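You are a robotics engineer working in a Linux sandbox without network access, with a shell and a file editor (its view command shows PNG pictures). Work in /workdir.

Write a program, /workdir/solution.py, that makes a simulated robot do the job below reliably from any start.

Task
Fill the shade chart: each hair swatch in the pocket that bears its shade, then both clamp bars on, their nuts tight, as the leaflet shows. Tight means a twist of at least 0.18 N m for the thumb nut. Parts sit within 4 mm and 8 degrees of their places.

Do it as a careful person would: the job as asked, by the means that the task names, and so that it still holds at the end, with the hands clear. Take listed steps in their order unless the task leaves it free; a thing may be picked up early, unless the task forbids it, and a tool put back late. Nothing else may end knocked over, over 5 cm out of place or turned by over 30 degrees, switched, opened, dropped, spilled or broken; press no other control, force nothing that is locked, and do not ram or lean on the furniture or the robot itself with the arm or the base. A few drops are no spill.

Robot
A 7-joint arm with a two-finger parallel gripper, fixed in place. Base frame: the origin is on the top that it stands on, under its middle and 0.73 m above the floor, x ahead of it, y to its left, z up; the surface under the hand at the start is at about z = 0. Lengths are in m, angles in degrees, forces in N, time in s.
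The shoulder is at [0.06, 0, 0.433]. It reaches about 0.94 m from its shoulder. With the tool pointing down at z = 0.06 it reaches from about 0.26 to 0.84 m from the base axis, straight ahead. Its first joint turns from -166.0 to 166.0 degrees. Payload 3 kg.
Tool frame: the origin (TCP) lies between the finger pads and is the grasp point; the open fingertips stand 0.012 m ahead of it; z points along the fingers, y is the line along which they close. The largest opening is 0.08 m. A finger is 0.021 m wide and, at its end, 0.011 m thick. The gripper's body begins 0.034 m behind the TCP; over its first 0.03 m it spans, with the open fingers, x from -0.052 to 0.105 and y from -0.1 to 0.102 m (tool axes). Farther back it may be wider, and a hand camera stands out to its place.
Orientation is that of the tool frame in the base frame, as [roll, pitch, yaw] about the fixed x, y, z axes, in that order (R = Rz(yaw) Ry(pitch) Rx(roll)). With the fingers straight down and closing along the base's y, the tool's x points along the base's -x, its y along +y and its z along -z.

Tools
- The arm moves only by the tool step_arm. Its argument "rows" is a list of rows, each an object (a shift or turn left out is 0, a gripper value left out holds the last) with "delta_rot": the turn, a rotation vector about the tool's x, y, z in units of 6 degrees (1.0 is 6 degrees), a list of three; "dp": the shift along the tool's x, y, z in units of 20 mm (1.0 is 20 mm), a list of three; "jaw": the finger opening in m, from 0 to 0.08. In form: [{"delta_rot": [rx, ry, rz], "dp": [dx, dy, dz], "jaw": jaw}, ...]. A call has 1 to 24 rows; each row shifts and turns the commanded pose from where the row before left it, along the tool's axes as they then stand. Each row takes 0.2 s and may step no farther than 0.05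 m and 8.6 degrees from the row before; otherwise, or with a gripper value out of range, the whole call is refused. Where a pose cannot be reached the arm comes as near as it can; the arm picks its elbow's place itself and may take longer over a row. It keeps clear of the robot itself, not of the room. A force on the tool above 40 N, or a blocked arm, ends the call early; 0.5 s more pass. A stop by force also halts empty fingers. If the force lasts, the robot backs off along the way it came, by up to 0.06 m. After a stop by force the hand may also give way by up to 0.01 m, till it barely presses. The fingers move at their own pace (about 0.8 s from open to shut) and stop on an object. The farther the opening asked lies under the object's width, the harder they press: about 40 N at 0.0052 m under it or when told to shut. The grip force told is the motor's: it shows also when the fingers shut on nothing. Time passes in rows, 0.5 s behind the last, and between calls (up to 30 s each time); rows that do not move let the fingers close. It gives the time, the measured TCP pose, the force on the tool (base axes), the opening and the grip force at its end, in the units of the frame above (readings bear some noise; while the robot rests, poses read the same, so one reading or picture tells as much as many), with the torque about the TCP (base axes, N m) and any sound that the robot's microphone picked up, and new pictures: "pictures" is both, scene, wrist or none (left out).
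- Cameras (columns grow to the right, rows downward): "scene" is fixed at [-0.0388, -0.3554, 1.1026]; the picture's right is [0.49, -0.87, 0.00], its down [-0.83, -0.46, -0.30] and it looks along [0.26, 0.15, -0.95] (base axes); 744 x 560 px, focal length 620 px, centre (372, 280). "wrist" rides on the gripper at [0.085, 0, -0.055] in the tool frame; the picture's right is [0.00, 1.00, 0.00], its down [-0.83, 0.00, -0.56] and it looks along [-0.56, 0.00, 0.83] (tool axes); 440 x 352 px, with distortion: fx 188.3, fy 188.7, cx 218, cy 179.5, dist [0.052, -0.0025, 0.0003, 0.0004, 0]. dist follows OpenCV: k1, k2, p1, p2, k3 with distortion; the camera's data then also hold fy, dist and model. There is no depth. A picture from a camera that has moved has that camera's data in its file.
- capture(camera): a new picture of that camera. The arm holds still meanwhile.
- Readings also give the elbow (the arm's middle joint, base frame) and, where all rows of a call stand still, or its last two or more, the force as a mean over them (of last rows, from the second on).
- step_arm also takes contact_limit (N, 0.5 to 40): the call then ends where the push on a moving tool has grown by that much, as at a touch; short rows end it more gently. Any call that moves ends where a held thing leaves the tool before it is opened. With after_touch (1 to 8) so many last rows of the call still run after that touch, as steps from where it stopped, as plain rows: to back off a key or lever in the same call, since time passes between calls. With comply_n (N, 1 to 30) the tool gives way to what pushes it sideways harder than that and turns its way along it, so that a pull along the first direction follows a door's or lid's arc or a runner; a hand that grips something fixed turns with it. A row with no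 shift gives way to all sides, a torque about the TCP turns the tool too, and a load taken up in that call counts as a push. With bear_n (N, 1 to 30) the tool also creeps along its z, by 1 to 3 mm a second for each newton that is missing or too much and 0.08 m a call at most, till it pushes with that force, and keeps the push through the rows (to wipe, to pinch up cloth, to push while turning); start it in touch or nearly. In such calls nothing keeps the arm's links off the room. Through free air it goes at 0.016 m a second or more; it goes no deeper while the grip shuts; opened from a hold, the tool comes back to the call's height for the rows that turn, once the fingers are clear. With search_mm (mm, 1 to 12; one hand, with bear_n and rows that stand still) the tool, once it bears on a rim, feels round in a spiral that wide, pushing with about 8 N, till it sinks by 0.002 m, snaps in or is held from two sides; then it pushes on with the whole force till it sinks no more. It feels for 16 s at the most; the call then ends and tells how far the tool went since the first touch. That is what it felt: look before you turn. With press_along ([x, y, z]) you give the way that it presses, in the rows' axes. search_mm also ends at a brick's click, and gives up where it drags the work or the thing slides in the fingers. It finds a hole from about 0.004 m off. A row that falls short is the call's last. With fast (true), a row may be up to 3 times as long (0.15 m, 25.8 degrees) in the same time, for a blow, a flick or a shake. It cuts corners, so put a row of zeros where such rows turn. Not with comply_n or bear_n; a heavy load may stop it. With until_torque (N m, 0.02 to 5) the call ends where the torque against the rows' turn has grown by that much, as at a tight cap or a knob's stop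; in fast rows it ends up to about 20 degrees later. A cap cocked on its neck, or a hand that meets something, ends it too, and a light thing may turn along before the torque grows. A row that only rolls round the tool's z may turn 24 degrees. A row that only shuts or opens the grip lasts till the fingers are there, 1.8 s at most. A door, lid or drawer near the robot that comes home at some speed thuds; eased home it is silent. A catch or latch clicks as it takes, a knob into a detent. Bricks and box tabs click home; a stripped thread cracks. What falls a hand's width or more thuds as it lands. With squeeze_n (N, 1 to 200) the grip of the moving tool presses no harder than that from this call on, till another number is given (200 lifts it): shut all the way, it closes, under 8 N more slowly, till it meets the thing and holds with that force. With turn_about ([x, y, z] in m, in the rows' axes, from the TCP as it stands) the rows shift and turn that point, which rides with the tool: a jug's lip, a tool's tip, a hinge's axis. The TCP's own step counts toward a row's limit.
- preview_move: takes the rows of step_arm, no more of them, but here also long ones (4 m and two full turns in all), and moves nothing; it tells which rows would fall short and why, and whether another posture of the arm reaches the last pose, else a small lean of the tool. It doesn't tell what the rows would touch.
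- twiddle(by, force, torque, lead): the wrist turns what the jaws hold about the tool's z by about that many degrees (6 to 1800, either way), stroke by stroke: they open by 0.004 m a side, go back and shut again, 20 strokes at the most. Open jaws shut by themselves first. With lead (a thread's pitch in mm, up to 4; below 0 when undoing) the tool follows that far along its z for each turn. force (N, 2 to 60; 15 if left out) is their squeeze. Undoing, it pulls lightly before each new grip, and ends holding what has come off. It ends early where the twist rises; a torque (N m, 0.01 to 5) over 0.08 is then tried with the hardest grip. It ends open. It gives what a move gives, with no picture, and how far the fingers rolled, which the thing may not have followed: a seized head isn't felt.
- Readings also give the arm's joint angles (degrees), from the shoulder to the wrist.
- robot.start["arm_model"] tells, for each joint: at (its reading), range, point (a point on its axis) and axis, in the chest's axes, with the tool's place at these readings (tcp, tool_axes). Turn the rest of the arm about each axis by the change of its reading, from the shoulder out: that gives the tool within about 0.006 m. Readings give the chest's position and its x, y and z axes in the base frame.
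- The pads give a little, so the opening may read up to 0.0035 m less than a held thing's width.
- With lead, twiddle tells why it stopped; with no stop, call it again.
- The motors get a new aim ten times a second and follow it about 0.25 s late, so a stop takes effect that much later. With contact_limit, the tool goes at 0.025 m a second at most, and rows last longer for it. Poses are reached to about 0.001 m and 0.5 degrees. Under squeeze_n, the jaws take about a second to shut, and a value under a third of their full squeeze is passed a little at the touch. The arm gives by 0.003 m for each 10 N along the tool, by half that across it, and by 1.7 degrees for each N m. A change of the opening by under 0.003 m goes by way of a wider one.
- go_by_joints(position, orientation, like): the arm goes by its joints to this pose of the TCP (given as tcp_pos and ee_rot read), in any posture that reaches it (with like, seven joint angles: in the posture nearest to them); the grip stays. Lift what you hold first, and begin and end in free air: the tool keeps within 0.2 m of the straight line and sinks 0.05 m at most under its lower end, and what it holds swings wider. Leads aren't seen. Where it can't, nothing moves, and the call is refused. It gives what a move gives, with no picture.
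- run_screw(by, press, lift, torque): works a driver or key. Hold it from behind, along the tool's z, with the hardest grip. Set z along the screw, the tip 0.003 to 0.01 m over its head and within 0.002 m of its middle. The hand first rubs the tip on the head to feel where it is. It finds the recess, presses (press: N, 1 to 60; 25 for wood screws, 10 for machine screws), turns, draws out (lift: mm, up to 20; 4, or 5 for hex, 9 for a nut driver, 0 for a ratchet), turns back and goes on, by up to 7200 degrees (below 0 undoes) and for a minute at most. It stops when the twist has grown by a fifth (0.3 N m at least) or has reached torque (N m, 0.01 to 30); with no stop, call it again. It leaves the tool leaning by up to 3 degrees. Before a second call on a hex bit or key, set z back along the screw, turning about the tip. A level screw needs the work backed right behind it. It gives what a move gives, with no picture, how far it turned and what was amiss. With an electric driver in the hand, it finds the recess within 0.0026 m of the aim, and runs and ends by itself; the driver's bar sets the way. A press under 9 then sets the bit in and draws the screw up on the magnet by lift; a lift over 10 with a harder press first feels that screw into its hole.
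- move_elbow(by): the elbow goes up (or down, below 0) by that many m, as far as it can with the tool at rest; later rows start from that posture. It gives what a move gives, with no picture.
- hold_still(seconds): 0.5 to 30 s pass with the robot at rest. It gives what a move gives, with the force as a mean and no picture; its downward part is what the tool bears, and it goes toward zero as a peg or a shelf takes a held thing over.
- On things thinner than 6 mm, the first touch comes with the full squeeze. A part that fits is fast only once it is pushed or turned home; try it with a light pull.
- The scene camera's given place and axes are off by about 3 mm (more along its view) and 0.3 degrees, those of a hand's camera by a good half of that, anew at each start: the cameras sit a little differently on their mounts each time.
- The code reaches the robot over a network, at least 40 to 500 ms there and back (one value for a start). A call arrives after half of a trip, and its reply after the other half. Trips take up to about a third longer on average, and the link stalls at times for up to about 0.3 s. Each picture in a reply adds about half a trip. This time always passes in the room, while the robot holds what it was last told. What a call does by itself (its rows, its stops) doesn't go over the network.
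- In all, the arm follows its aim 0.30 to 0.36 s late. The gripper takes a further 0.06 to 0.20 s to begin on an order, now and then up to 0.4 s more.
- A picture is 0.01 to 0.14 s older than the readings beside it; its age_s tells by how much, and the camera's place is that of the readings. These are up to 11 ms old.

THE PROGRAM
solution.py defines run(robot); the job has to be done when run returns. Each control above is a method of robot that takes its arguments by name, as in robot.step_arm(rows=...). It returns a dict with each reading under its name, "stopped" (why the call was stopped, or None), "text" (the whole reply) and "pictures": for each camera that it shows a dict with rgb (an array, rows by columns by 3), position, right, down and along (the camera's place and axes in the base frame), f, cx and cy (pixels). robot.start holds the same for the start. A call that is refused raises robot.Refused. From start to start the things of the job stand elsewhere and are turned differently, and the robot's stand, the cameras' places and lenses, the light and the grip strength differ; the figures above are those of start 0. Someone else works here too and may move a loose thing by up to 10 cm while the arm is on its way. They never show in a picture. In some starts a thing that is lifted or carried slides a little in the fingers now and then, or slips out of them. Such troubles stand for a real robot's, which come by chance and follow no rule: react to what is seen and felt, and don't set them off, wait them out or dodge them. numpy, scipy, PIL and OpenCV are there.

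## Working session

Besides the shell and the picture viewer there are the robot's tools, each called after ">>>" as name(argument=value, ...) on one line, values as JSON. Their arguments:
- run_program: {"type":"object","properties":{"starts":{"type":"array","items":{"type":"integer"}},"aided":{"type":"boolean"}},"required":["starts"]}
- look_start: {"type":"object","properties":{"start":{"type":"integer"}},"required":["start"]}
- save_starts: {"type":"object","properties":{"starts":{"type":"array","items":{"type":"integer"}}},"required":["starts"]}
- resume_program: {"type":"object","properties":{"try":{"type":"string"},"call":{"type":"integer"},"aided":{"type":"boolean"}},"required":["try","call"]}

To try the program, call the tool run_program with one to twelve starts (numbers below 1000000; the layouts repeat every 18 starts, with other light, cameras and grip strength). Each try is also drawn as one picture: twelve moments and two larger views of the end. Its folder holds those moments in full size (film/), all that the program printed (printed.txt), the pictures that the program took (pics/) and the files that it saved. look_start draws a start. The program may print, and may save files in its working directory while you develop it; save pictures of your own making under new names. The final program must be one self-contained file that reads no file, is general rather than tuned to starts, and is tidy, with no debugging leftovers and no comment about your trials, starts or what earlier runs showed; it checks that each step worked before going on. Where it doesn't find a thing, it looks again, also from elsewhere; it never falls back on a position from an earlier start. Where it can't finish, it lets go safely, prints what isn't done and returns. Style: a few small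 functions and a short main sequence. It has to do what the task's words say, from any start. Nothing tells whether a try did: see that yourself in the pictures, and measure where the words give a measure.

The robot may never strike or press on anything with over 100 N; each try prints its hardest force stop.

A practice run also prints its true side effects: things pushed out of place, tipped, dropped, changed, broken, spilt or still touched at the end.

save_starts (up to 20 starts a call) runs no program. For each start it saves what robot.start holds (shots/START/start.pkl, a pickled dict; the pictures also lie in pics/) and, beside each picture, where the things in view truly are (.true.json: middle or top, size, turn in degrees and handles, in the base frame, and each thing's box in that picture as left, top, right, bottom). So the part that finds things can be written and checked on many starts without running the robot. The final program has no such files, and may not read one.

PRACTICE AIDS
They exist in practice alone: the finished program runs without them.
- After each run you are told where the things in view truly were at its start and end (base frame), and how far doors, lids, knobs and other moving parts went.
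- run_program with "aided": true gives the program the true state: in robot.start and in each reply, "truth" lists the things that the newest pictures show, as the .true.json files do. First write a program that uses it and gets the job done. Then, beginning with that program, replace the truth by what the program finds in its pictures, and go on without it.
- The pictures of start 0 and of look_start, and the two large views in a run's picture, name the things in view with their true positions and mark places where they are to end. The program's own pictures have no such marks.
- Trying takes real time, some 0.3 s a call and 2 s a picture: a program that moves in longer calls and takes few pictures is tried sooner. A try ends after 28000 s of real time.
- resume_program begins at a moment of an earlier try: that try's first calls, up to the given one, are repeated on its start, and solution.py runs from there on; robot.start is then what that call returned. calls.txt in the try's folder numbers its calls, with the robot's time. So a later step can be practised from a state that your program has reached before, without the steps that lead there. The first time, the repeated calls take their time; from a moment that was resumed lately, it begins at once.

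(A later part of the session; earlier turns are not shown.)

```bash
cd /workdir; cat dev/src/b_vision.py
```

```text
# ---------------------------------------------------------------- pictures

WHITE, PINK = np.float32([-0.15, -0.08]), np.float32([-0.8, -0.43])


def tool_pose(reply):
    pose = level(*reply['tcp_pos'])
    pose[:3, :3] = Rotation.from_euler('xyz', reply['ee_rot'], degrees=True).as_matrix()
    return pose


def camera_mount(reply):
    """The hand camera's stated pose in the tool frame."""
    lens = reply['pictures']['wrist']
    pose = level(*lens['position'])
    pose[:3, :3] = Rotation.from_matrix(np.column_stack([lens['right'], lens['down'], lens['along']])).as_matrix()
    return between(tool_pose(reply), pose)


def ramp(values, low, high):
    return np.clip((values - low) / (high - low), 0, 1)


class View:
    """A picture of the hand camera. Colours are (log brightness, log green/red, log green/blue)."""

    def __init__(self, reply, mount):
        self.lens = lens = reply['pictures']['wrist']
        self.tool, self.mount = tool_pose(reply), mount
        self.eye = (self.tool @ mount)[:3, 3]
        self.rgb = lens['rgb'].astype(np.float32)
        log = np.log(cv2.GaussianBlur(self.rgb, (0, 0), 0.6) + 4)
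        self.colour = np.dstack([log.mean(2), log[..., 1] - log[..., 0], log[..., 1] - log[..., 2]])
        self.free = 1 - self.cover(self.tool @ fingers(reply['finger_gap']), 3)
        self.free[-20:] = 0

    def pixels(self, points):
        """Columns and rows of points of the room; those behind the camera land far outside."""
        x, y, z = np.moveaxis(placed(np.linalg.inv(self.tool @ self.mount), points), -1, 0)
        z = np.maximum(z, 0.4 * np.hypot(x, y) + 1e-6)
        x, y = x / z, y / z
        k1, k2, p1, p2, k3 = self.lens['dist']
        r = x * x + y * y
        radial = 1 + r * (k1 + r * (k2 + r * k3))
        x, y = (x * radial + 2 * p1 * x * y + p2 * (r + 2 * x * x),
                y * radial + 2 * p2 * x * y + p1 * (r + 2 * y * y))
        return np.stack([self.lens['cx'] + self.lens['f'] * x, self.lens['cy'] + self.lens['fy'] * y], -1)

    def sample(self, image, points):
        """The image's values at a table (rows, columns, 3) of points; 0 outside the picture."""
        return cv2.remap(image, self.pixels(points).astype(np.float32), None, cv2.INTER_LINEAR)

    def cover(self, solids, margin=0):
        """The mask of the pixels that these boxes cover, grown by a margin in pixels."""
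        mask = np.zeros(self.rgb.shape[:2], np.uint8)
        cube = lattice(*[np.linspace(-1, 1, 11) / MM] * 3)
        for box in solids:
            pixels = self.pixels(placed(box, cube))
            pixels = pixels[np.linalg.norm(pixels - (self.lens['cx'], self.lens['cy']), axis=1) < 2.5 * self.lens['f']]
            if len(pixels):
                cv2.fillConvexPoly(mask, cv2.convexHull(pixels.round().astype(np.int32)), 1)
        return cv2.dilate(mask, np.ones((2 * margin + 1,) * 2, np.uint8)).astype(np.float32)

    def against(self, tint):
        """The colours relative to those of the surface of this tint around each pixel."""
        tinted = self.colour - np.float32([0, *tint])
        tinted[(self.rgb.max(2) > 245) & (self.rgb.min(2) > 150), 1:] = WHITE
        weight = (np.linalg.norm(tinted[..., 1:], axis=2) < 0.05) * self.free

        def spread(image):
            return cv2.GaussianBlur(image, (0, 0), 9) + 0.02 * cv2.blur(image, (121, 121)) + 1e-4 * image.mean()
        tinted[..., 0] -= spread(weight * tinted[..., 0]) / (spread(weight) + 1e-12)
        return tinted


def ground(frame, xs, ys, z):
    """A table of points on a level plane; xs and ys are in m."""
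    return placed(frame, np.dstack([*np.meshgrid(xs, ys, indexing='ij'), np.full((len(xs), len(ys)), z)]))


def mosaic(views, images, points):
    """The images laid onto the points, each trusted most right below its camera, and where any shows."""
    total, weights = 0, 1e-12
    for view, image in zip(views, images):
        ray = points - view.eye
        weight = (view.sample(view.free, points) > 0.99) * (ray[..., 2] ** 2 / (ray ** 2).sum(2)) ** 4
        total, weights = total + weight.T * view.sample(image, points).T, weights + weight
    return (total / weights.T).T.astype(np.float32), weights > 1e-4


def table_tint(views):
    """The commonest tint around the robot."""
    points = ground(level(), np.arange(0, 0.6, 0.005), np.arange(-0.5, 0.5, 0.005), 0)
    image, seen = mosaic(views, [view.colour for view in views], points)
    tints = image[seen][:, 1:]
    tint = np.median(tints, 0)
    for width in (0.1, 0.05, 0.03):
        tint = np.median(tints[np.linalg.norm(tints - tint, axis=1) < width], 0)
    return tint


def tint_gap(colour, tint):
    return np.linalg.norm(colour[..., 1:] - np.float32(tint), axis=-1)


def colour_gap(first, second):
    """Brightness counts for less than tint, since shadows change it."""
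    return np.linalg.norm((first - np.float32(second)) * (0.3, 1, 1))


def off_table(colour):
    return ramp(tint_gap(colour, 0), 0.05, 0.13)


def whiteness(colour):
    return ramp(colour[..., 0], 0.05, 0.35) * ramp(tint_gap(colour, WHITE), 0.2, 0.1) * off_table(colour)


def pinkness(colour):
    return ramp(tint_gap(colour, PINK), 0.6, 0.25)


def greyness(colour):
    return ramp(colour[..., 0], 0.35, 0) * ramp(tint_gap(colour, WHITE), 0.25, 0.12) * off_table(colour)


def match_level(views, images, template, size, z, headings, centre, reach, cell):
    """Yields (score, pose) of the best place for each heading of a template(x, y) on a plane."""
    xs, ys = (np.arange(-s, s + cell / 2, cell) for s in size)
    pattern = template(*np.meshgrid(xs / MM, ys / MM, indexing='ij')).astype(np.float32)
    span = np.arange(-reach - max(size), reach + max(size), cell)
    image, _ = mosaic(views, images, ground(level(*centre), span, span, z))
    for heading in headings:
        turn = cv2.getRotationMatrix2D((-span[0] / cell,) * 2, -heading, 1)
        scores = cv2.matchTemplate(cv2.warpAffine(image, turn, image.shape), pattern, cv2.TM_CCORR)
        i, j = np.unravel_index(scores.argmax(), scores.shape)
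        yield scores[i, j] / pattern[pattern > 0].sum(), level(*centre, 0, heading) @ level(span[i] + size[0], span[j] + size[1])


# ---------------------------------------------------------------- fitting models to edges

def find_edges(view, image, points, tangents, brighter, span, least):
    """Looks across each model edge for the steepest rise of the image toward its brighter side.

    Gives the points whose edge was found, the pixels found and the edges' normals in the picture.
    """
    pixel = view.pixels(points)
    along, across = (view.pixels(points + 1e-4 * way) - pixel for way in (tangents, brighter))
    normal = along[:, ::-1] * (1, -1) / (np.linalg.norm(along, axis=1, keepdims=True) + 1e-12)
    scale = (normal * across).sum(1, keepdims=True) / 1e-4
    normal *= np.sign(scale)
    steps = np.arange(-16, 16.1, 0.25)
    line = pixel[:, None] + steps[:, None] * normal[:, None]
    where = [line[..., 1], line[..., 0]]
    rise = gaussian_filter1d(map_coordinates(image, where, order=1, mode='nearest'), 2.5, order=1) * 4
    rise[(np.abs(steps) > np.maximum(1.5, span * np.abs(scale))) | (map_coordinates(view.free, where, order=1) < 0.99)] = 0
    best = rise.argmax(1).clip(1, len(steps) - 2)
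    left, peak, right = (rise[np.arange(len(best)), best + k] for k in (-1, 0, 1))
    found = (peak > least) & (left > 0) & (right > 0)
    offset = steps[best] + 0.125 * (left - right) / np.minimum(left - 2 * peak + right, -1e-9)
    return found, (pixel + offset[:, None] * normal)[found], normal[found]


def chart_edges():
    """Points on the outlines of the board and of its colour patches, with the way to the white side."""
    x0, x1, y0, y1, _, z = BOARD
    edges = [(lattice([x0], np.linspace(y0 + 4, y1 - 4, 20), [z]), (1, 0, 0)),
             (lattice([x1], np.linspace(y0 + 4, y1 - 4, 20), [z]), (-1, 0, 0))]
    edges += [(lattice([-110, -100, -90, -80, 15, 25, 75, 85, 95, 105], [y], [z]), (0, -np.sign(y), 0)) for y in (y0, y1)]
    for x, y in POCKETS:
        edges.append((lattice([x + 23.6], y + np.linspace(-11, 11, 5), [z]), (1, 0, 0)))
        edges += [(lattice([x + 18, x + 21], [y + 15 * side], [z]), (0, side, 0)) for side in (-1, 1)]
    return (np.concatenate([points for points, _ in edges]),
            np.concatenate([np.tile(way, (len(points), 1)) for points, way in edges]))


def fit_chart(views, chart, spans, stiffness):
    """Refines the chart's pose and the camera's seat on its mount; gives both and the share of edges that fit."""
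    points, white = chart_edges()
    mount = views[0].mount

    def poses(x):
        return chart @ level(x[0] * MM, x[1] * MM, 0, x[2]), mount @ twist(x[3:6] * MM, x[6:])

    def misfit(x):
        pose, seat = poses(x)
        errors = []
        for view, (found, pixel, normal) in zip(views, seen):
            view.mount = seat
            errors.append(((view.pixels(placed(pose, points[found])) - pixel) * normal).sum(1))
        return np.concatenate(errors + [stiffness * x[3:6] / 2, stiffness * x[6:] / 0.2])

    x = np.zeros(9)
    for span in spans:
        pose = poses(x)[0]
        way = white @ pose[:3, :3].T
        seen = [find_edges(view, view.rgb.min(2), placed(pose, points), np.cross(way, (0, 0, 1)), way, span, 6)
                for view in views]
        x = least_squares(misfit, x, loss='cauchy', f_scale=0.3).x
    errors = np.abs(misfit(x)[:-6])
    return *poses(x), (errors < 0.5).sum() / max(len(errors), 100)


def find_chart(views, tint):
    """The rough pose of the white board with its two dark rows, and how well it matches."""
    def template(x, y):
        board = (x > BOARD[0]) & (x < BOARD[1]) & (y > BOARD[2]) & (y < BOARD[3])
        dark = np.any([(np.abs(x - px - 8) < 16) & (np.abs(y - py) < 15) for px, py in POCKETS], axis=0)
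        return np.where(board, np.where(dark, -1., 1.), -2.)
    images = [whiteness(view.against(tint)) for view in views]
    return max(match_level(views, images, template, (0.148, 0.184), 0.01, range(-90, 91, 2), (0.3, 0), 0.3, 0.004),
               key=lambda match: match[0])


def pocket_shades(views, chart):
    """The shade of the loop that goes with the patch at each pocket; hair looks darker and duller than its print."""
    shades = []
    for x, y in POCKETS:
        patch = placed(chart, lattice([x + 18.6, x + 20.1], np.linspace(y - 9, y + 9, 5), [10]))[None]
        board = placed(chart, lattice([x + 42, x - 25], np.linspace(y - 9, y + 9, 5), [10]))[None]
        readings = [np.median(view.sample(view.colour, patch)[0], 0) - np.median(view.sample(view.colour, board)[0], 0)
                    for view in views if min(view.sample(view.free, p).min() for p in (patch, board)) > 0.99]
        shades.append(np.median(readings, 0))
    return np.array(shades) * (0.8, 1, 1) + (-0.5, -0.12, -0.07)


def find_leaflet(views, tint, chart):
    """The pose of the leaflet, from the line on which its front stands behind the chart."""
    def template(x, y):
        return np.where((x > 0) & (np.abs(y) < 210), 1., -1.)
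    images = [off_table(view.against(tint)) for view in views]
    headings = heading_of(chart) + np.arange(-30, 31, 2)
    _, foot = max(match_level(views, images, template, (0.016, 0.232), 0, headings, (chart @ level(0.2))[:2, 3], 0.1, 0.004),
                  key=lambda match: match[0])
    return foot


# ---------------------------------------------------------------- finding the loose parts

def mirrored(half, z):
    return np.array([(x, side * y, z) for x, y in half for side in (-1, 1)]) * MM


def ring(radius, z, count=12):
    angles = np.arange(count) * 2 * np.pi / count
    return np.column_stack([radius * np.cos(angles), radius * np.sin(angles), np.full(count, z)]) * MM


LOOP = mirrored([(-20, 4), (-26, 5.5), (-32, 7), (-38, 8.3), (-44, 9), (-50, 8.3), (-55, 6), (-58, 2)], 9)
BY_LOOP = mirrored([(-17, 11), (-25, 14), (-33, 16.5), (-42, 18), (-51, 17.5), (-59, 14.5), (-65, 9), (-68, 3), (-44, 0)], 8)
EDGEWISE = mirrored([(x, 2.5) for x in range(-16, -60, -6)], 20)
BY_EDGEWISE = mirrored([*((x, 12) for x in range(-17, -66, -8)), (-69, 3)], 13)
TAG = lattice([-5.5, 0, 5.5], [-7.5, -4, 0, 4, 7.5], [18])
BY_TAG = np.concatenate([lattice([9], [-7, 0, 7], [18]), lattice([-4, 4], [-12, 12], [17])])
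NUT = np.concatenate([ring(5, 18), ring(10, 18), ring(11, 9)])
BY_NUT = ring(15.5, 16, 24)
TIPPED = lattice([-7, 0, 7], [-11, -5, 5, 11], [14])
BY_TIPPED = mirrored([(-12, 2), (-12, 6), (-5, 16), (5, 16), (12, 6), (12, 2)], 24)


def spread_out(places, points):
    """The points of a model at each of several places (x, y, heading)."""
    cos, sin = np.cos(np.radians(places[:, 2:])), np.sin(np.radians(places[:, 2:]))
    return np.dstack([places[:, :1] + cos * points[:, 0] - sin * points[:, 1],
                      places[:, 1:2] + sin * points[:, 0] + cos * points[:, 1], 0 * cos + points[:, 2]])


def climb(score, places, steps):
    """Moves the best of the places (x, y, heading) uphill on a score, in ever finer steps; gives its score and pose."""
    moves = np.array(list(itertools.product((0, -1, 1, -2, 2), repeat=3))) * steps
    for scale in (1, 1, 0.5, 0.25, 0.1):
        places = places[score(places).argmax()] + scale * moves
    scores = score(places)
    x, y, heading = places[scores.argmax()]
    return scores.max(), level(x, y, 0, heading)


def spots(view, image, z, size):
    """The places on a level plane where the image has a bright spot of about this size."""
    span = np.arange(-1.5, 1.5, 0.006) * view.eye[2]
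    points = ground(level(*view.eye[:2]), span, span, z)
    plan, blur = view.sample(image, points), size / 3 / (span[1] - span[0])
    plan = cv2.GaussianBlur(plan, (0, 0), blur) - cv2.GaussianBlur(plan, (0, 0), 3 * blur)
    return points[(plan == maximum_filter(plan, 9)) & (plan > 0.26)][:, :2]


def steepness(view, pose):
    """1 for a thing right below the camera, less for one that is seen at a slant."""
    ray = view.eye - pose[:3, 3]
    return ray[2] / np.linalg.norm(ray)


def face_of(view, pose, margin=0):
    """The picture of a tag's top in steps of 0.25 mm, with a margin in mm."""
    xs, ys = (np.arange(-half - margin, half + margin + 0.1, 0.25) * MM for half in (5.5, 7.5))
    return view.sample(view.colour, ground(pose, xs, ys, 0.018))[..., 0].copy()


def likeness(view, face, pose, play):
    """How well a tag's print shows within this many mm of the pose, from -1 to 1."""
    return cv2.matchTemplate(face_of(view, pose, play), face, cv2.TM_CCOEFF_NORMED).max()


def ink(view, pose):
    """How much darker than its surroundings the print on a tag's top is."""
    face = face_of(view, pose, -1)
    return np.percentile(cv2.morphologyEx(face, cv2.MORPH_BLACKHAT, np.ones((19, 19))), 90)


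def loop_colours(view, colour, pose, loop):
    """A loop's colour against the table, and against the white of its tag."""
    hair = view.sample(colour, placed(pose, loop[:, None] + lattice([-2, 0, 2], [-1, 0, 1], [0]))).reshape(-1, 3)
    white = np.percentile(view.sample(colour, placed(pose, TAG)[None])[..., 0], 80)
    middling = np.median(hair, 0)
    return middling, np.array([np.percentile(hair[:, 0], 25) - white, *middling[1:]])


def find_swatches(view, colour, hair, white):
    """Swatches: a loop where the hair image is high, lying flat or edgewise at a tag where the white image is."""
    def score(hair, shape, places):
        loop, by_loop, tag, by_tag = (view.sample(image, spread_out(places, points)).mean(1) for image, points in
                                      zip((hair, hair, white, white), (*shape, TAG, BY_TAG)))
        return np.maximum(loop - 0.7 * by_loop, 0) * np.sqrt(np.maximum(tag - 0.4 * by_tag, 0))

    headings, steps, strength = np.arange(0, 360, 6), (0.0015, 0.0015, 2.5), tint_gap(colour, 0)
    ways = np.column_stack([np.cos(np.radians(headings)), np.sin(np.radians(headings))])
    for spot in (*spots(view, white, 0.016, 0.016)[:, None] + 0 * ways, *spots(view, hair, 0.009, 0.03)[:, None] + 0.042 * ways):
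        places = np.column_stack([spot, headings])
        for loop, by_loop, quarters in ((LOOP, BY_LOOP, 2), (EDGEWISE, BY_EDGEWISE, 1)):
            scores = score(hair, (loop, by_loop), places)
            if scores.max() < 0.15:
                continue
            vivid = np.percentile(view.sample(strength, spread_out(places[[scores.argmax()]], loop)), 80)
            without_glow = hair * (strength > 0.4 * vivid - 0.05)
            best, pose = climb(partial(score, without_glow, (loop, by_loop)), places, steps)
            printed = ink(view, pose) > 0.1
            shown = view.sample(view.free, placed(pose, [*BY_TAG, *BY_LOOP])[None]).mean() > 0.85
            if shown and (best > 0.45 if loop is LOOP else best > 0.6 and not printed):
                yield Part('swatch', pose, best * steepness(view, pose), *loop_colours(view, colour, pose, loop),
                           quarters=0 if printed else quarters)


def find_nuts(view, grey):
    """Nuts: round patches of the grey image, with a hole if they are upside down, or square ones if they are tipped."""
    def score(inside, outline, places):
        around = spread_out(places, outline)
        around[..., 2] *= ((around[..., :2] - places[:, None, :2]) * (view.eye[:2] - places[:, None, :2])).sum(2) < 0
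        return view.sample(grey, spread_out(places, inside)).mean(1) - view.sample(grey, around).mean(1)

    for x, y in spots(view, grey, 0.012, 0.024):
        places = np.array([(x, y, heading) for heading in range(0, 180, 10)])
        standing, pose = climb(partial(score, NUT, BY_NUT), places[:1], (0.0015, 0.0015, 0))
        tipped, tipped_pose = climb(partial(score, TIPPED, BY_TIPPED), places, (0.0015, 0.0015, 4))
        hole, rim = (view.sample(view.colour, placed(pose, ring(radius, 18))[None])[..., 0].mean() for radius in (1.5, 6))
        if standing > 0.6 and view.sample(view.free, placed(pose, BY_NUT)[None]).min() > 0.99:
            best, pose, quarters = (tipped, tipped_pose, 1) if tipped > standing else (standing, pose, 2 * (rim - hole > 0.25))
            yield Part('nut', pose, best * steepness(view, pose), quarters=quarters)


def find_bars(views, images, centre, reach):
    """The long pink strips within reach of a centre, the best first."""
    def template(x, y):
        return np.where((np.abs(x) < 153) & (np.abs(y) < 8), 1., np.where(np.abs(x) < 153, -0.3, -2.))
    matches = match_level(views, images, template, (0.162, 0.018), 0.01, np.arange(-90, 90, 1.5), centre, reach, 0.003)
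    score, pose = max(matches, key=lambda match: match[0])
    if score < 0.5:
        return []
    bar = Part('bar', pose, score)
    return [bar] + find_bars(views, [image * (1 - view.cover(bar.boxes(), 3)) for view, image in zip(views, images)], centre, reach)


def distinct(parts):
    """The first of each group of sightings that lie on one another; a dark loop can pass for a nut, so nuts give way."""
    kept = []
    for part in sorted(parts, key=lambda part: part.kind == 'nut'):
        if all(clearance(part.boxes(), other.boxes()) > -0.007 for other in kept if (other.kind == 'bar') == (part.kind == 'bar')):
            kept.append(part)
    return kept


def slide(view, kind, pose, reach):
    """How far along its x a part lies from the pose, by the tag's or nut's far edge or the bar's hole; else None."""
    if kind == 'swatch':
        image, inside, outside = -view.colour[..., 1], *(lattice([x], np.linspace(-6, 6, 25), [18]) for x in (6.5, 8.1))
    elif kind == 'nut':
        image, inside, outside = -view.colour[..., 0], *(np.roll(ring(radius, 18, 72), 6, 0)[:13] for radius in (11.1, 12.5))
    else:
        image, inside, outside = -view.colour[..., 0], *(ring(radius, 12, 24) for radius in (2.4, 4.3))
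    shifts = np.arange(-reach, reach, 0.0001)
    places = np.column_stack([pose[:2, 3] + shifts[:, None] * pose[:2, 0], np.full(len(shifts), heading_of(pose))])
    inside, outside = (spread_out(places, points + (0, 0, pose[2, 3])) for points in (inside, outside))
    step = gaussian_filter1d((view.sample(image, inside) - view.sample(image, outside)).mean(1), 3)
    step *= view.sample(view.free, outside).mean(1) > 0.5
    return shifts[step.argmax()] if step.max() > 0.04 and 0 < step.argmax() < len(shifts) - 1 else None


def bar_sits(view, tint, pose):
    """Whether a bar shows at this pose, with both of its ends in their places."""
    pink = pinkness(view.against(tint))
    shares = [[view.sample(pink, placed(pose, lattice([end * x], [-5, 0, 5], [12]))[None]).mean() for x in (150, 156.5)] for end in (-1, 1)]
    note('ends', np.round(shares, 2).tolist())  #DBG
    return all(inside - outside > 0.4 for inside, outside in shares)


def refit_bar(view, tint, bar):
    """The bar as a close view shows it, by its sides and its middle hole; None if these don't show."""
    colour, along = view.against(tint), np.linspace(-80, 80, 21)
    pink = pinkness(colour) * view.free

    def sides(places):
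        return (view.sample(pink, spread_out(places, lattice(along, [-6.5, 6.5], [12]))).mean(1)
                - view.sample(pink, spread_out(places, lattice(along, [-10, 10], [11]))).mean(1))
    score, pose = climb(sides, np.array([[*bar.pose[:2, 3], heading_of(bar.pose)]]), (0.002, 0.002, 1))
    shift = slide(view, 'bar', pose, 0.025) if score > 0.35 else None
    return None if shift is None else Part('bar', pose @ level(shift), score)


# ---------------------------------------------------------------- finding a part that has fallen anyhow

def ball(radius):
    points = lattice(*[(-1, 0, 1)] * 3)
    points = points[points.any(1)]
    return radius * MM * points / np.linalg.norm(points, axis=1, keepdims=True)


MIDDLE = {'swatch': np.array([-0.04, 0, 0.009]), 'bar': np.array([0, 0, 0.006]), 'nut': np.array([0, 0, 0.009])}
CORE = {'swatch': np.concatenate([LOOP, lattice([-11, -15], [0], [9])]),
        'bar': lattice(np.linspace(-148, 148, 16), [-3, 3], [3, 9]),
        'nut': ball(8) + MIDDLE['nut']}
SHELL = {'swatch': np.concatenate([BY_LOOP, LOOP[::2] + (0, 0, 0.012), LOOP[1::2] - (0, 0, 0.012), lattice([0, 3], [0], [9])]),
         'bar': np.concatenate([lattice(np.linspace(-148, 148, 6), [-10, 10], [-4, 16]), lattice([-160, 160], [-3, 3], [3, 9])]),
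         'nut': ball(18) + MIDDLE['nut']}
BALLS = {'swatch': (np.concatenate([LOOP, lattice([0], [0], [9])]), np.r_[np.full(len(LOOP), 0.005), 0.009]),
         'bar': (lattice(np.linspace(-148, 148, 38), [0], [6]), 0.006),
         'nut': (ring(5, 9, 6), 0.009)}


def resemblance(colour, part):
    """How much each pixel has the colour of this part, from 0 to 1."""
    if part.kind != 'swatch':
        return pinkness(colour) if part.kind == 'bar' else greyness(colour + np.float32([0.3, 0, 0]))
    gap = colour - part.colour
    if part.colour[0] < -0.5:
        gap[..., 0] = np.maximum(gap[..., 0], 0)
    gap = np.linalg.norm(gap * (0.25, 1, 1), axis=-1)
    return ramp(gap / (0.12 + 0.25 * tint_gap(part.colour, WHITE)), 1.2, 0.6).astype(np.float32)


def looks_like(other, part):
    return resemblance({'bar': np.r_[0, PINK], 'nut': np.r_[-0.8, WHITE]}.get(other.kind, other.colour), part) > 0


class Volume:
    """A grid over an area of the table that tells how well the views agree that a colour fills each cell."""

    def __init__(self, area, views, images, masks, supports):
        self.cell = max(np.ptp(area.points, axis=0).max() / 260, 0.002)
        self.corner = np.array([*area.min_bound, 0.001])
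        xs, ys, zs = (np.arange(low, high, self.cell) for low, high in zip(self.corner, (*area.max_bound, 0.07)))
        self.relief = np.zeros((len(xs), len(ys)), np.float32)
        for points in sorted(map(corners, supports), key=lambda points: points[:, 2].max()):
            outline = cv2.convexHull(self.cells(points)[1::-1].T.round().astype(np.int32))
            cv2.fillConvexPoly(self.relief, outline, points[:, 2].max())
        self.values = np.dstack([self.layer(ground(level(), xs, ys, z), views, images, masks) for z in zs])
        self.values *= (zs > self.relief[..., None]) & (area.find_simplex(ground(level(), xs, ys, 0)[..., None, :2]) >= 0)

    @staticmethod
    def layer(points, views, images, masks):
        """The nearer views count for more, and it takes more than one far view to be sure."""
        total, weights = 0, 3
        for view, image, mask in zip(views, images, masks):
            weight = view.sample(mask, points) / ((points - view.eye) ** 2).sum(2)
            total, weights = total + weight * view.sample(image, points), weights + weight
        return (total / weights) ** 2

    def cells(self, points):
        return np.moveaxis((points - self.corner) / self.cell, -1, 0)

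    def peaks(self):
        blurred = gaussian_filter(self.values, 0.007 / self.cell)
        peaks = np.argwhere(blurred == maximum_filter(blurred, 9))
        return self.corner + self.cell * peaks[np.argsort(-blurred[tuple(peaks.T)])[:4]]

    def score(self, kind, places):
        """How well a part fills the colour and rests on what is below, at places (middle, roll, pitch, heading)."""
        turns = Rotation.from_euler('xyz', places[:, 3:], degrees=True).as_matrix().swapaxes(1, 2)
        core, shell, balls = ((points - MIDDLE[kind]) @ turns + places[:, None, :3] for points in (CORE[kind], SHELL[kind], BALLS[kind][0]))
        inside, outside = (map_coordinates(self.values, self.cells(points), order=1).mean(1) for points in (core, shell))
        gap = (balls[..., 2] - BALLS[kind][1] - map_coordinates(self.relief, self.cells(balls)[:2], order=0)).min(1)
        return inside - 0.7 * outside - 15 * np.maximum(np.abs(gap + 0.001) - 0.003, 0) - (np.abs(places[:, 4]) > 45)

    def fit(self, kind, peak):
        """The best score and place for a part near a peak, by random steps that get ever finer."""
        chance, places = np.random.default_rng(0), np.array([[*peak, 0, 0, heading] for heading in range(0, 360, 10)])
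        spread = np.r_[np.full(3, 0.03 if kind == 'bar' else 0.008), 40, 12, 20]
        for scale in 0.8 ** np.arange(22):
            tries = places[chance.integers(len(places), size=1000)] + scale * spread * chance.normal(size=(1000, 6))
            places = np.concatenate([places, tries])
            places = places[np.argsort(-self.score(kind, places))[:30]]
        return self.score(kind, places)[0], places[0]


def find_stray(views, tint, like, supports, hidden, area):
    """The best match over an area for a part like this one, at any height and slant; hidden boxes don't count."""
    volume = Volume(area, views, [resemblance(view.against(tint), like) for view in views],
                    [view.free * (1 - view.cover(hidden, 1)) for view in views], supports)
    score, place = max((volume.fit(like.kind, peak) for peak in volume.peaks()), key=lambda fit: fit[0])
    middle = level(*place[:3], place[5]) @ twist(turn=(0, place[4] * (like.kind != 'nut'), 0))
    return Part(like.kind, middle @ level(*-MIDDLE[like.kind]), score, like.colour, like.shade)


def loop_shows(views, tint, seat):
    """Whether a swatch's loop shows at its seat rather than the bare board."""
    seen = np.median(mosaic(views, [view.against(tint) for view in views], placed(seat.pose, LOOP)[None])[0][0], 0)
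    return colour_gap(seen, seat.colour) < colour_gap(seen, (0.5, *WHITE))
```

```bash
cd /workdir; cat dev/src/c_motion.py dev/src/d_bench.py
```

```text
# ---------------------------------------------------------------- moving

PLENTY = 0.006
TRAVEL = np.array([0.006, 1, 1, 0.004, 0.004])


class Setback(Exception):
    """A step did not come off; the text says what was seen or felt."""


def polar(pose):
    """A hand pose as a station round the shoulder: (azimuth, radius, height, roll, lean)."""
    x, y = pose[:2, 3] - SHOULDER[:2]
    azimuth, heading = np.degrees(np.arctan2(y, x)), heading_of(pose)
    forward, _, up = level(heading=-heading)[:3, :3] @ pose[:3, 2]
    return np.array([azimuth, np.hypot(x, y), pose[2, 3], MID_ROLL + wrapped(heading - azimuth - MID_ROLL),
                     np.degrees(np.arctan2(-forward, -up))])


def from_polar(azimuth, radius, z, roll, lean):
    x, y = SHOULDER[:2] + radius * np.array([np.cos(np.radians(azimuth)), np.sin(np.radians(azimuth))])
    return hand_pose(x, y, z, azimuth + roll, lean)


def travel(start, goal):
    """About how far the hand's outer parts move between two stations."""
    return np.linalg.norm((goal - start) * TRAVEL)


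def sweep(start, goal):
    """The poses of a move between two stations, easing in and out."""
    azimuth, radius, z, roll, lean = goal - start
    rows = max(np.linalg.norm([np.radians(azimuth) * max(start[1], goal[1]), radius, z]) / 0.04,
               np.hypot(azimuth + roll, lean) / 8)
    pace = np.r_[0.5, np.ones(max(0, int(np.ceil(rows - 1.1)))), 0.5, 0.1]
    return [from_polar(*start + share * (goal - start)) for share in np.cumsum(pace) / pace.sum()]


def line(start, goal, stride):
    """The poses of a straight move."""
    step = between(start, goal)
    count = int(max(np.linalg.norm(step[:3, 3]) / stride, np.linalg.norm(turn_of(step)) / 8) + 0.999)
    return [start @ twist(step[:3, 3] * k / count, turn_of(step) * k / count) for k in range(1, count + 1)]


def advance(start, goal, free):
    """The last free station on the direct way from one station to another."""
    for station in np.linspace(start, goal, int(travel(start, goal) / 0.012) + 2)[1:]:
        if not free(station):
            return start
        start = station
    return goal


def straightened(way, free):
    """The way without the corners that it can do without."""
    if len(way) < 3:
        return way
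    last = next(k for k in range(len(way) - 1, 0, -1) if k == 1 or advance(way[0], way[k], free) is way[k])
    return [way[0], *straightened(way[last:], free)]


def plain_ways(start, goal, free):
    """Yields the direct way between two stations and those by one corner, as far as they are free."""
    middle = (start + goal) / 2
    stops = ([np.r_[middle[0], radius, z, middle[3:]]] for z in (middle[2], 0.16, 0.24) for radius in (0.4, 0.32))
    for stop in ([], *stops):
        way = [start, *stop, goal]
        if all(advance(first, second, free) is second for first, second in zip(way, way[1:])):
            yield way


def detours(start, goal, free):
    """Yields free ways between two stations: two trees grow from the ends toward random stations until they meet."""
    chance, trees = np.random.default_rng(0), ([[start]], [[goal]])
    low = np.min([start, goal, (180, 0.25, 0.06, 180, 0)], axis=0) - (20, 0, 0, 40, 0)
    high = np.max([start, goal, (-180, 0.45, 0.25, -180, 35)], axis=0) + (20, 0, 0, 40, 0)
    for turn in range(600):
        target = start + chance.random() * (goal - start) + chance.normal(size=5) * min(0.04 + 0.004 * turn, 0.15) / TRAVEL
        target = target.clip(low, high)
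        for tree in trees[::(-1) ** turn]:
            way = min(tree, key=lambda way: travel(way[-1], target))
            end = advance(way[-1], target, free)
            tree.append([*way, end])
            met, target = end is target, end
        if met:
            way, trees = straightened(trees[0][-1] + trees[1][-1][-2::-1], free), ([[start]], [[goal]])
            yield way


def roomiest(options, slack):
    """The first option with plenty of slack, else the one with the most; None if there is no room at all."""
    best, most = None, 0
    for option in options:
        found = slack(option)
        if found > most:
            best, most = option, found
        if most >= PLENTY:
            break
    return best


class Arm:
    """Keeps track of the commanded pose, so that moves can be given as poses in the base frame."""

    def __init__(self, robot):
        self.robot = robot
        self.take(robot.start)

    def call(self, control, **arguments):
        try:
            return getattr(self.robot, control)(**arguments)
        except self.robot.Refused as refusal:
            raise Setback(f'the robot refused a move: {refusal}') from refusal

    def take(self, reply, aim=None):
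        self.reply, self.pose, self.gap = reply, tool_pose(reply), reply['finger_gap']
        self.aim = self.pose if aim is None else aim

    def rows(self, poses):
        """The rows through the poses, in steps that the robot takes without rounding, and where they end."""
        aim, rows = self.aim, []
        for pose in poses:
            step = between(aim, pose)
            shift, turn = step[:3, 3].round(4), turn_of(step).round(2)
            aim = aim @ twist(shift, turn)
            rows.append({'dp': (shift / 0.02).tolist(), 'delta_rot': (turn / 6).tolist()})
        return rows, aim

    def follow(self, poses, jaw=None, picture=False, **options):
        """Runs through the poses; tells whether the hand got to the last one."""
        for first in range(0, len(poses), 24):
            rows, aim = self.rows(poses[first:first + 24])
            if jaw is not None and first == 0:
                rows[0]['jaw'] = float(jaw)
            if picture and first + 24 >= len(poses):
                options['pictures'] = 'wrist'
            reply = self.call('step_arm', rows=rows, **options)
            error = between(aim, tool_pose(reply))
            arrived = not (reply['stopped'] or any('out of reach' in key for key in reply)
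                           or np.linalg.norm(error[:3, 3]) > 0.012 or np.linalg.norm(turn_of(error)) > 4)
            self.take(reply, aim if arrived else None)
            if not arrived:
                return False
        return True

    def retrace(self, poses):
        """Goes back to the first of the poses from where between them the hand has stopped."""
        last = np.argmin([travel(polar(pose), polar(self.pose)) for pose in poses])
        self.follow([*line(self.aim, poses[last], 0.02), *poses[:last][::-1]])
        self.raise_elbow()

    def preview(self, poses):
        """What the robot says of a run through the poses."""
        rows, _ = self.rows(poses[::-(len(poses) // 23 + 1)][::-1])
        return self.call('preview_move', rows=rows)['text']

    def pose_at(self, joints):
        """The hand pose at these joint angles."""
        model, pose = self.robot.start['arm_model'], level(*self.robot.start['chest position'])
        for angle, at, point, axis in zip(joints, model['at'], np.array(model['point']), np.array(model['axis'])):
            pose = pose @ twist(point, axis * (angle - at)) @ twist(-point)
        return pose @ np.vstack([np.column_stack([*model['tool_axes'], model['tcp']]), (0, 0, 0, 1)])

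    def take_posture(self, joints):
        pose = self.pose_at(joints)
        angles = Rotation.from_matrix(pose[:3, :3]).as_euler('xyz', degrees=True)
        self.take(self.call('go_by_joints', position=pose[:3, 3].tolist(), orientation=angles.tolist(), like=list(joints)))

    def raise_elbow(self):
        """Sets the elbow upright again if it has strayed to one side."""
        (x, y), (u, v) = (place[:2] - SHOULDER[:2] for place in (placed(self.pose, (0, 0, -0.207)), np.array(self.reply['elbow'])))
        if abs(x * v - y * u) > 0.05 * np.hypot(x, y):
            self.take(self.call('move_elbow', by=0.15), self.aim)

    def grip(self, opening, picture=False, **options):
        self.follow([self.aim] * 2, opening, picture, **options)

    def trim(self, goal):
        """Shifts the hand till it reads the goal's place; the small error of its turn stays."""
        for gain in (1, 0.5):
            error = goal[:3, 3] - self.pose[:3, 3]
            if np.linalg.norm(error) < 0.0004:
                break
            self.follow([level(*gain * error) @ self.aim] * 2)
        self.aim = level(*goal[:3, 3] - self.aim[:3, 3]) @ self.aim

    def lower(self, z, force, stride=0.002):
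        """Goes straight down to a height, or till it meets this force."""
        self.follow(line(self.aim, raised(self.aim, z - self.aim[2, 3]), stride), contact_limit=force)

    def feel_in(self, width, force):
        """Feels round on a rim, in a spiral this wide in mm, till the held part sinks in."""
        self.take(self.call('step_arm', rows=[{}] * 4, bear_n=force, search_mm=width, press_along=(-self.aim[2, :3]).tolist()))


# ---------------------------------------------------------------- the bench

OPEN_AIR, BEHIND_LEAFLET = 0.07, 0.36
OVER_CHART = ((0.06, 0, 0.17, 0, 20), (0, 0.08, 0.1, 90, 15), (0.05, 0.07, 0.085, 0, 15),
              (-0.02, 0, 0.09, 0, 15), (0.05, -0.07, 0.085, 0, 15), (0, -0.08, 0.1, -90, 15))
EASY_BENDS = ((-8, 0, 152, 0, 36), (-22, 0, 156, 0, 46), (-25, 0, 145, 0, 60))
ARCS = ((0.42, 80), (0.35, 100), (0.5, 100))


def mismatch(part, seat):
    """How badly a part suits a seat: a swatch by its shade, the others by how far off they lie."""
    return colour_gap(part.shade, seat.shade) if seat.kind == 'swatch' else apart(part.pose, seat.pose)


def around(solids, margin):
    """The area that boxes span on the table, with a margin in mm."""
    points = np.concatenate([corners(box) for box in solids])[:, None] + ring(margin, 0, 8)
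    return Delaunay(points.reshape(-1, 3)[:, :2])


class Bench:
    """The arm, and what is known of the things around it."""

    def __init__(self, robot):
        self.arm = Arm(robot)
        self.mount = camera_mount(robot.start)
        self.tint = self.table = self.chart = self.held = None
        self.board = self.leaflet = NOTHING
        self.loose, self.empty, self.filled, self.shunned = [], [], [], []

    def low_things(self, but=None):
        return np.concatenate([self.board, solids(part for part in self.loose + self.filled if part is not but)])

    def load(self):
        return NOTHING if self.held is None else self.held.boxes()

    def room(self, pose, opening, load, passing):
        """The room to spare round the hand; only in passing must the fingers and their load keep off the low things too."""
        whole = pose @ np.concatenate([HAND, fingers(opening), load])
        low = np.concatenate([self.low_things(), CLUTTER if passing else TABLE])
        return min(PLENTY, clearance(whole, STAND) - 0.009, clearance(whole, self.leaflet) - 0.015,
                   clearance(forearm(pose), self.leaflet), clearance(whole if passing else pose @ HAND, low) - 0.002)

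    def slack(self, pose, opening, load=NOTHING, passing=False):
        """What there is to spare at a hand pose, in room and in the joints' range; below 0 the hand cannot be there."""
        x, y, z = placed(np.linalg.inv(pose), SHOULDER)
        wrist = np.hypot(np.hypot(x, y) - 0.088, z + 0.207) - 0.216
        return min(wrist, (ROLL_RANGE - abs(polar(pose)[3] - MID_ROLL)) * MM, self.room(pose, opening, load, passing))

    def way_up(self, pose, opening, load=NOTHING):
        """The best pose straight above a low one for moving off, at most in the open air, and its slack."""
        lowest = min(corners(box)[:, 2].min() for box in pose @ np.concatenate([fingers(opening), load]))
        least = min(self.slack(pose, opening, load), 0) - 0.001
        tops = itertools.takewhile(lambda top: self.slack(top, opening, load) > least,
                                   (raised(pose, rise) for rise in np.arange(0, max(OPEN_AIR - lowest, 0) + 0.004, 0.005)))
        return max(((top, self.slack(top, opening, load, True)) for top in tops), key=lambda found: (found[1], found[0][2, 3]))

    def access(self, pose, opening, load=NOTHING):
        """The slack for coming to a low pose and leaving it; it counts for less where the hand has failed before."""
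        here = self.slack(pose, opening, load)
        failures = sum(travel(polar(pose), station) < 0.04 for station in self.shunned)
        return here if here < 0 else min(here, self.way_up(pose, opening, load)[1]) * 0.1 ** failures

    def shun(self, pose, reason):
        """Marks a hand pose at which a step has failed, and gives the setback."""
        self.shunned.append(polar(pose))
        return Setback(reason)

    def plan(self, goal, opening):
        """The poses up from where the hand is, and those from there across and down to the goal; None if there are none."""
        arm, load = self.arm, self.load()
        tops = self.way_up(arm.aim, arm.gap, load), self.way_up(goal, opening, load)
        ends = [polar(top) for top, _ in tops]

        def free(station):
            need = min(PLENTY, *(slack + 0.1 * travel(end, station) for end, (_, slack) in zip(ends, tops)))
            return self.slack(from_polar(*station), opening, load, True) > need - 0.001
        up, down = line(arm.aim, from_polar(*ends[0]), 0.02), [*line(from_polar(*ends[1]), goal, 0.02), goal]
        ways = itertools.chain(plain_ways(*ends, free), detours(*ends, free)) if tops[1][1] > -0.002 else []
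        for way in itertools.islice(ways, 8):
            across = [pose for leg in zip(way, way[1:]) for pose in sweep(*leg)]
            verdict = arm.preview([*up, *across, *down, raised(goal, -0.02)])
            if 'every row is in reach' in verdict:
                note('go', len(up), len(across), len(way), polar(goal).round(3))  #DBG
                return up, across + down
            if 'no clear posture' in verdict:
                raise self.shun(goal, 'the arm cannot reach there')
        return None

    def unwind(self):
        """Takes the arm by its joints to an easy posture, out of one in which its wrist is wound up."""
        arm, load = self.arm, self.load()
        arm.follow(line(arm.aim, self.way_up(arm.aim, arm.gap, load)[0], 0.02))
        now, need = np.array(arm.reply['joint angles']), self.room(arm.pose, arm.gap, load, True) - 0.002
        postures = ([polar(arm.pose)[0] + turn, *bends, roll]
                    for turn, bends, roll in itertools.product((0, 20, -20, 45, -45), EASY_BENDS, (0, -70, -140, 60)))
        clear = (joints for joints in postures
                 if all(self.room(arm.pose_at(step), arm.gap, load, True) > need for step in np.linspace(now, joints, 50)))
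        for joints in itertools.islice(clear, 8):
            with suppress(Setback):
                note('UNWIND', now, joints)  #DBG
                arm.take_posture(joints)
                break
        self.check_hold()

    def go(self, goal, opening=None, picture=False):
        """Takes the hand up, across and down to the goal; it opens on the way across."""
        arm, passing_gap = self.arm, self.arm.gap if opening is None else opening
        legs = self.plan(goal, passing_gap)
        if legs is None:
            self.unwind()
            legs = self.plan(goal, passing_gap)
        if legs is None:
            raise self.shun(goal, 'there is no room to get there')
        up, on = legs
        arrived = arm.follow(up + on, None, picture) if opening is None else arm.follow(up) and arm.follow(on, opening, picture)
        stopped = arm.reply['stopped']
        if not arrived:
            arm.retrace(on)
        self.check_hold()
        if not arrived:
            raise self.shun(goal, f'the arm did not get there ({stopped or "a joint is at its end"})')

    def check_hold(self):
        if self.held is not None and self.arm.gap < 0.008:
            self.held = None
            raise Setback('it has slipped out of the fingers')

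    def view(self):
        return View(self.arm.reply, self.mount)

    def look(self, pose):
        self.go(pose, picture=True)
        view = self.view()
        self.arm.raise_elbow()
        return view

    def look_from(self, poses):
        """The views from those of the poses that the hand can get to."""
        views = []
        for pose in poses:
            if self.slack(pose, self.arm.gap, passing=True) > 0:
                with suppress(Setback):
                    views.append(self.look(pose))
        if not views:
            raise Setback('the hand gets to no place to look from')
        return views

    def look_around(self, radius, spread):
        """Views of the table from an arc above everything on it."""
        azimuths = np.linspace(-spread, spread, 6) * (1 if polar(self.arm.aim)[0] < 0 else -1)
        return self.look_from(from_polar(azimuth, radius, 0.31, 0, 25) for azimuth in azimuths)

    def look_over_chart(self):
        return self.look_from(self.chart @ hand_pose(*where) for where in OVER_CHART)

    def sightings(self, views, bars=None):
        """The loose parts in the views; the bars are searched for unless they are given."""
        fixed = np.concatenate([self.board, STAND, solids(self.filled)])
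        colours = [view.against(self.tint) for view in views]
        masks = [view.free * (1 - view.cover(fixed, 1)) * (1 - view.cover(self.leaflet, 4)) for view in views]
        if bars is None:
            bars = find_bars(views, [pinkness(colour) * mask for colour, mask in zip(colours, masks)], (0.3, 0), 0.4)
        parts = []
        for view, colour, mask in zip(views, colours, masks):
            mask, white = mask * (1 - view.cover(solids(bars))), whiteness(colour)
            parts += find_swatches(view, colour, off_table(colour) * (1 - white) * mask, white * mask)
            parts += find_nuts(view, greyness(colour) * mask)
        parts = bars + distinct(sorted((part for part in parts if part.score > 0.42), key=lambda part: -part.score))
        return [part for part in parts
                if clearance(part.boxes(), self.board) > -0.004 and between(self.chart, part.pose)[0, 3] < BEHIND_LEAFLET]

    def find_fallen(self, seat, views):
        """The seat's part, however it lies: it is searched for everywhere, and then from close by."""
        alike = solids(part for part in self.loose + self.filled if looks_like(part, seat))
        search = partial(find_stray, views, self.tint, seat, self.low_things(), np.concatenate([self.leaflet, STAND, alike]))
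        views += self.look_over_chart()
        for _ in range(3):
            stray = search(self.table)
            note('stray', seat.name, stray.score, stray.pose[:3, 3] * 1e3, heading_of(stray.pose), truth_gap(stray))  #DBG
            azimuth, radius = polar(level(*placed(stray.pose, MIDDLE[seat.kind])))[:2]
            with suppress(Setback):
                views += self.look_from(level(*SHOULDER[:2], 0, azimuth) @ hand_pose(max(radius + 0.05, 0.31), side, z, 0, 20)
                                        for side, z in ((-0.07, 0.1), (0, 0.1), (0.07, 0.1), (0, 0.2)))
            stray = search(around(stray.boxes(), 40))
            note('stray', seat.name, stray.score, stray.pose[:3, 3] * 1e3, heading_of(stray.pose), truth_gap(stray))  #DBG
            if stray.score > 0.42:
                return stray
        raise Setback('it is nowhere to be seen')

    def locate_chart(self):
        """Finds the chart and the leaflet, and calibrates the camera on the chart; gives the views taken."""
        views = []
        for arc in ARCS:
            views += self.look_around(*arc)
            self.tint = table_tint(views)
            score, chart = find_chart(views, self.tint)
            if score > 0.3:
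                self.chart, self.mount, _ = fit_chart(views, chart, (0.006, 0.004, 0.002), 1)
                self.board, self.leaflet = self.chart @ CHART, find_leaflet(views, self.tint, self.chart) @ LEAFLET
                close = self.look_over_chart()
                self.chart, self.mount, share = fit_chart(views + close, self.chart, (0.004, 0.003, 0.002, 0.0015), 0.3)
                note('chart', self.chart[:2, 3] * 1e3, heading_of(self.chart), share, len(close))  #DBG
                if share > 0.6:
                    return views, close
        raise Setback('the chart is not to be seen')

    def study(self):
        """Finds the chart, its seats with their shades, and the loose parts."""
        arm = self.arm
        arm.follow([arm.aim, *line(arm.aim, raised(arm.aim, max(0.31 - arm.aim[2, 3], 0)), 0.03)], 0)
        views, close = self.locate_chart()
        self.board = self.chart @ CHART
        self.loose = self.sightings(views)
        self.table = around([self.board[0], *solids(self.loose)], 20)
        self.empty = [Seat('swatch', self.chart @ level(x * MM, y * MM, 0.01), shade=shade, name=f'swatch {k + 1}')
                      for k, ((x, y), shade) in enumerate(zip(POCKETS, pocket_shades(views + close, self.chart)))]
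        for seat in self.empty:
            part = self.part_for(seat)
            seat.colour = part.colour if part else seat.shade + (0.65, 0, 0)
        self.empty += [Seat(kind, self.chart @ level(x * MM, 0, z, 90), name=f'{row} {kind}')
                       for kind, z in (('bar', 0.029), ('nut', 0.041)) for x, row in zip(ROWS, ('far', 'near'))]

    def part_for(self, seat):
        """The loose part that suits a seat best, or None: a swatch must suit no other pocket better, and of the parts
        that are all alike none may be missing."""
        parts, seats = ([thing for thing in things if thing.kind == seat.kind] for things in (self.loose, self.empty))
        if seat.kind == 'swatch':
            parts = [part for part in parts if mismatch(part, seat) < 0.45 and min(seats, key=partial(mismatch, part)) is seat]
        elif len(parts) < len(seats):
            return None
        return min(parts, key=partial(mismatch, seat=seat), default=None)
```

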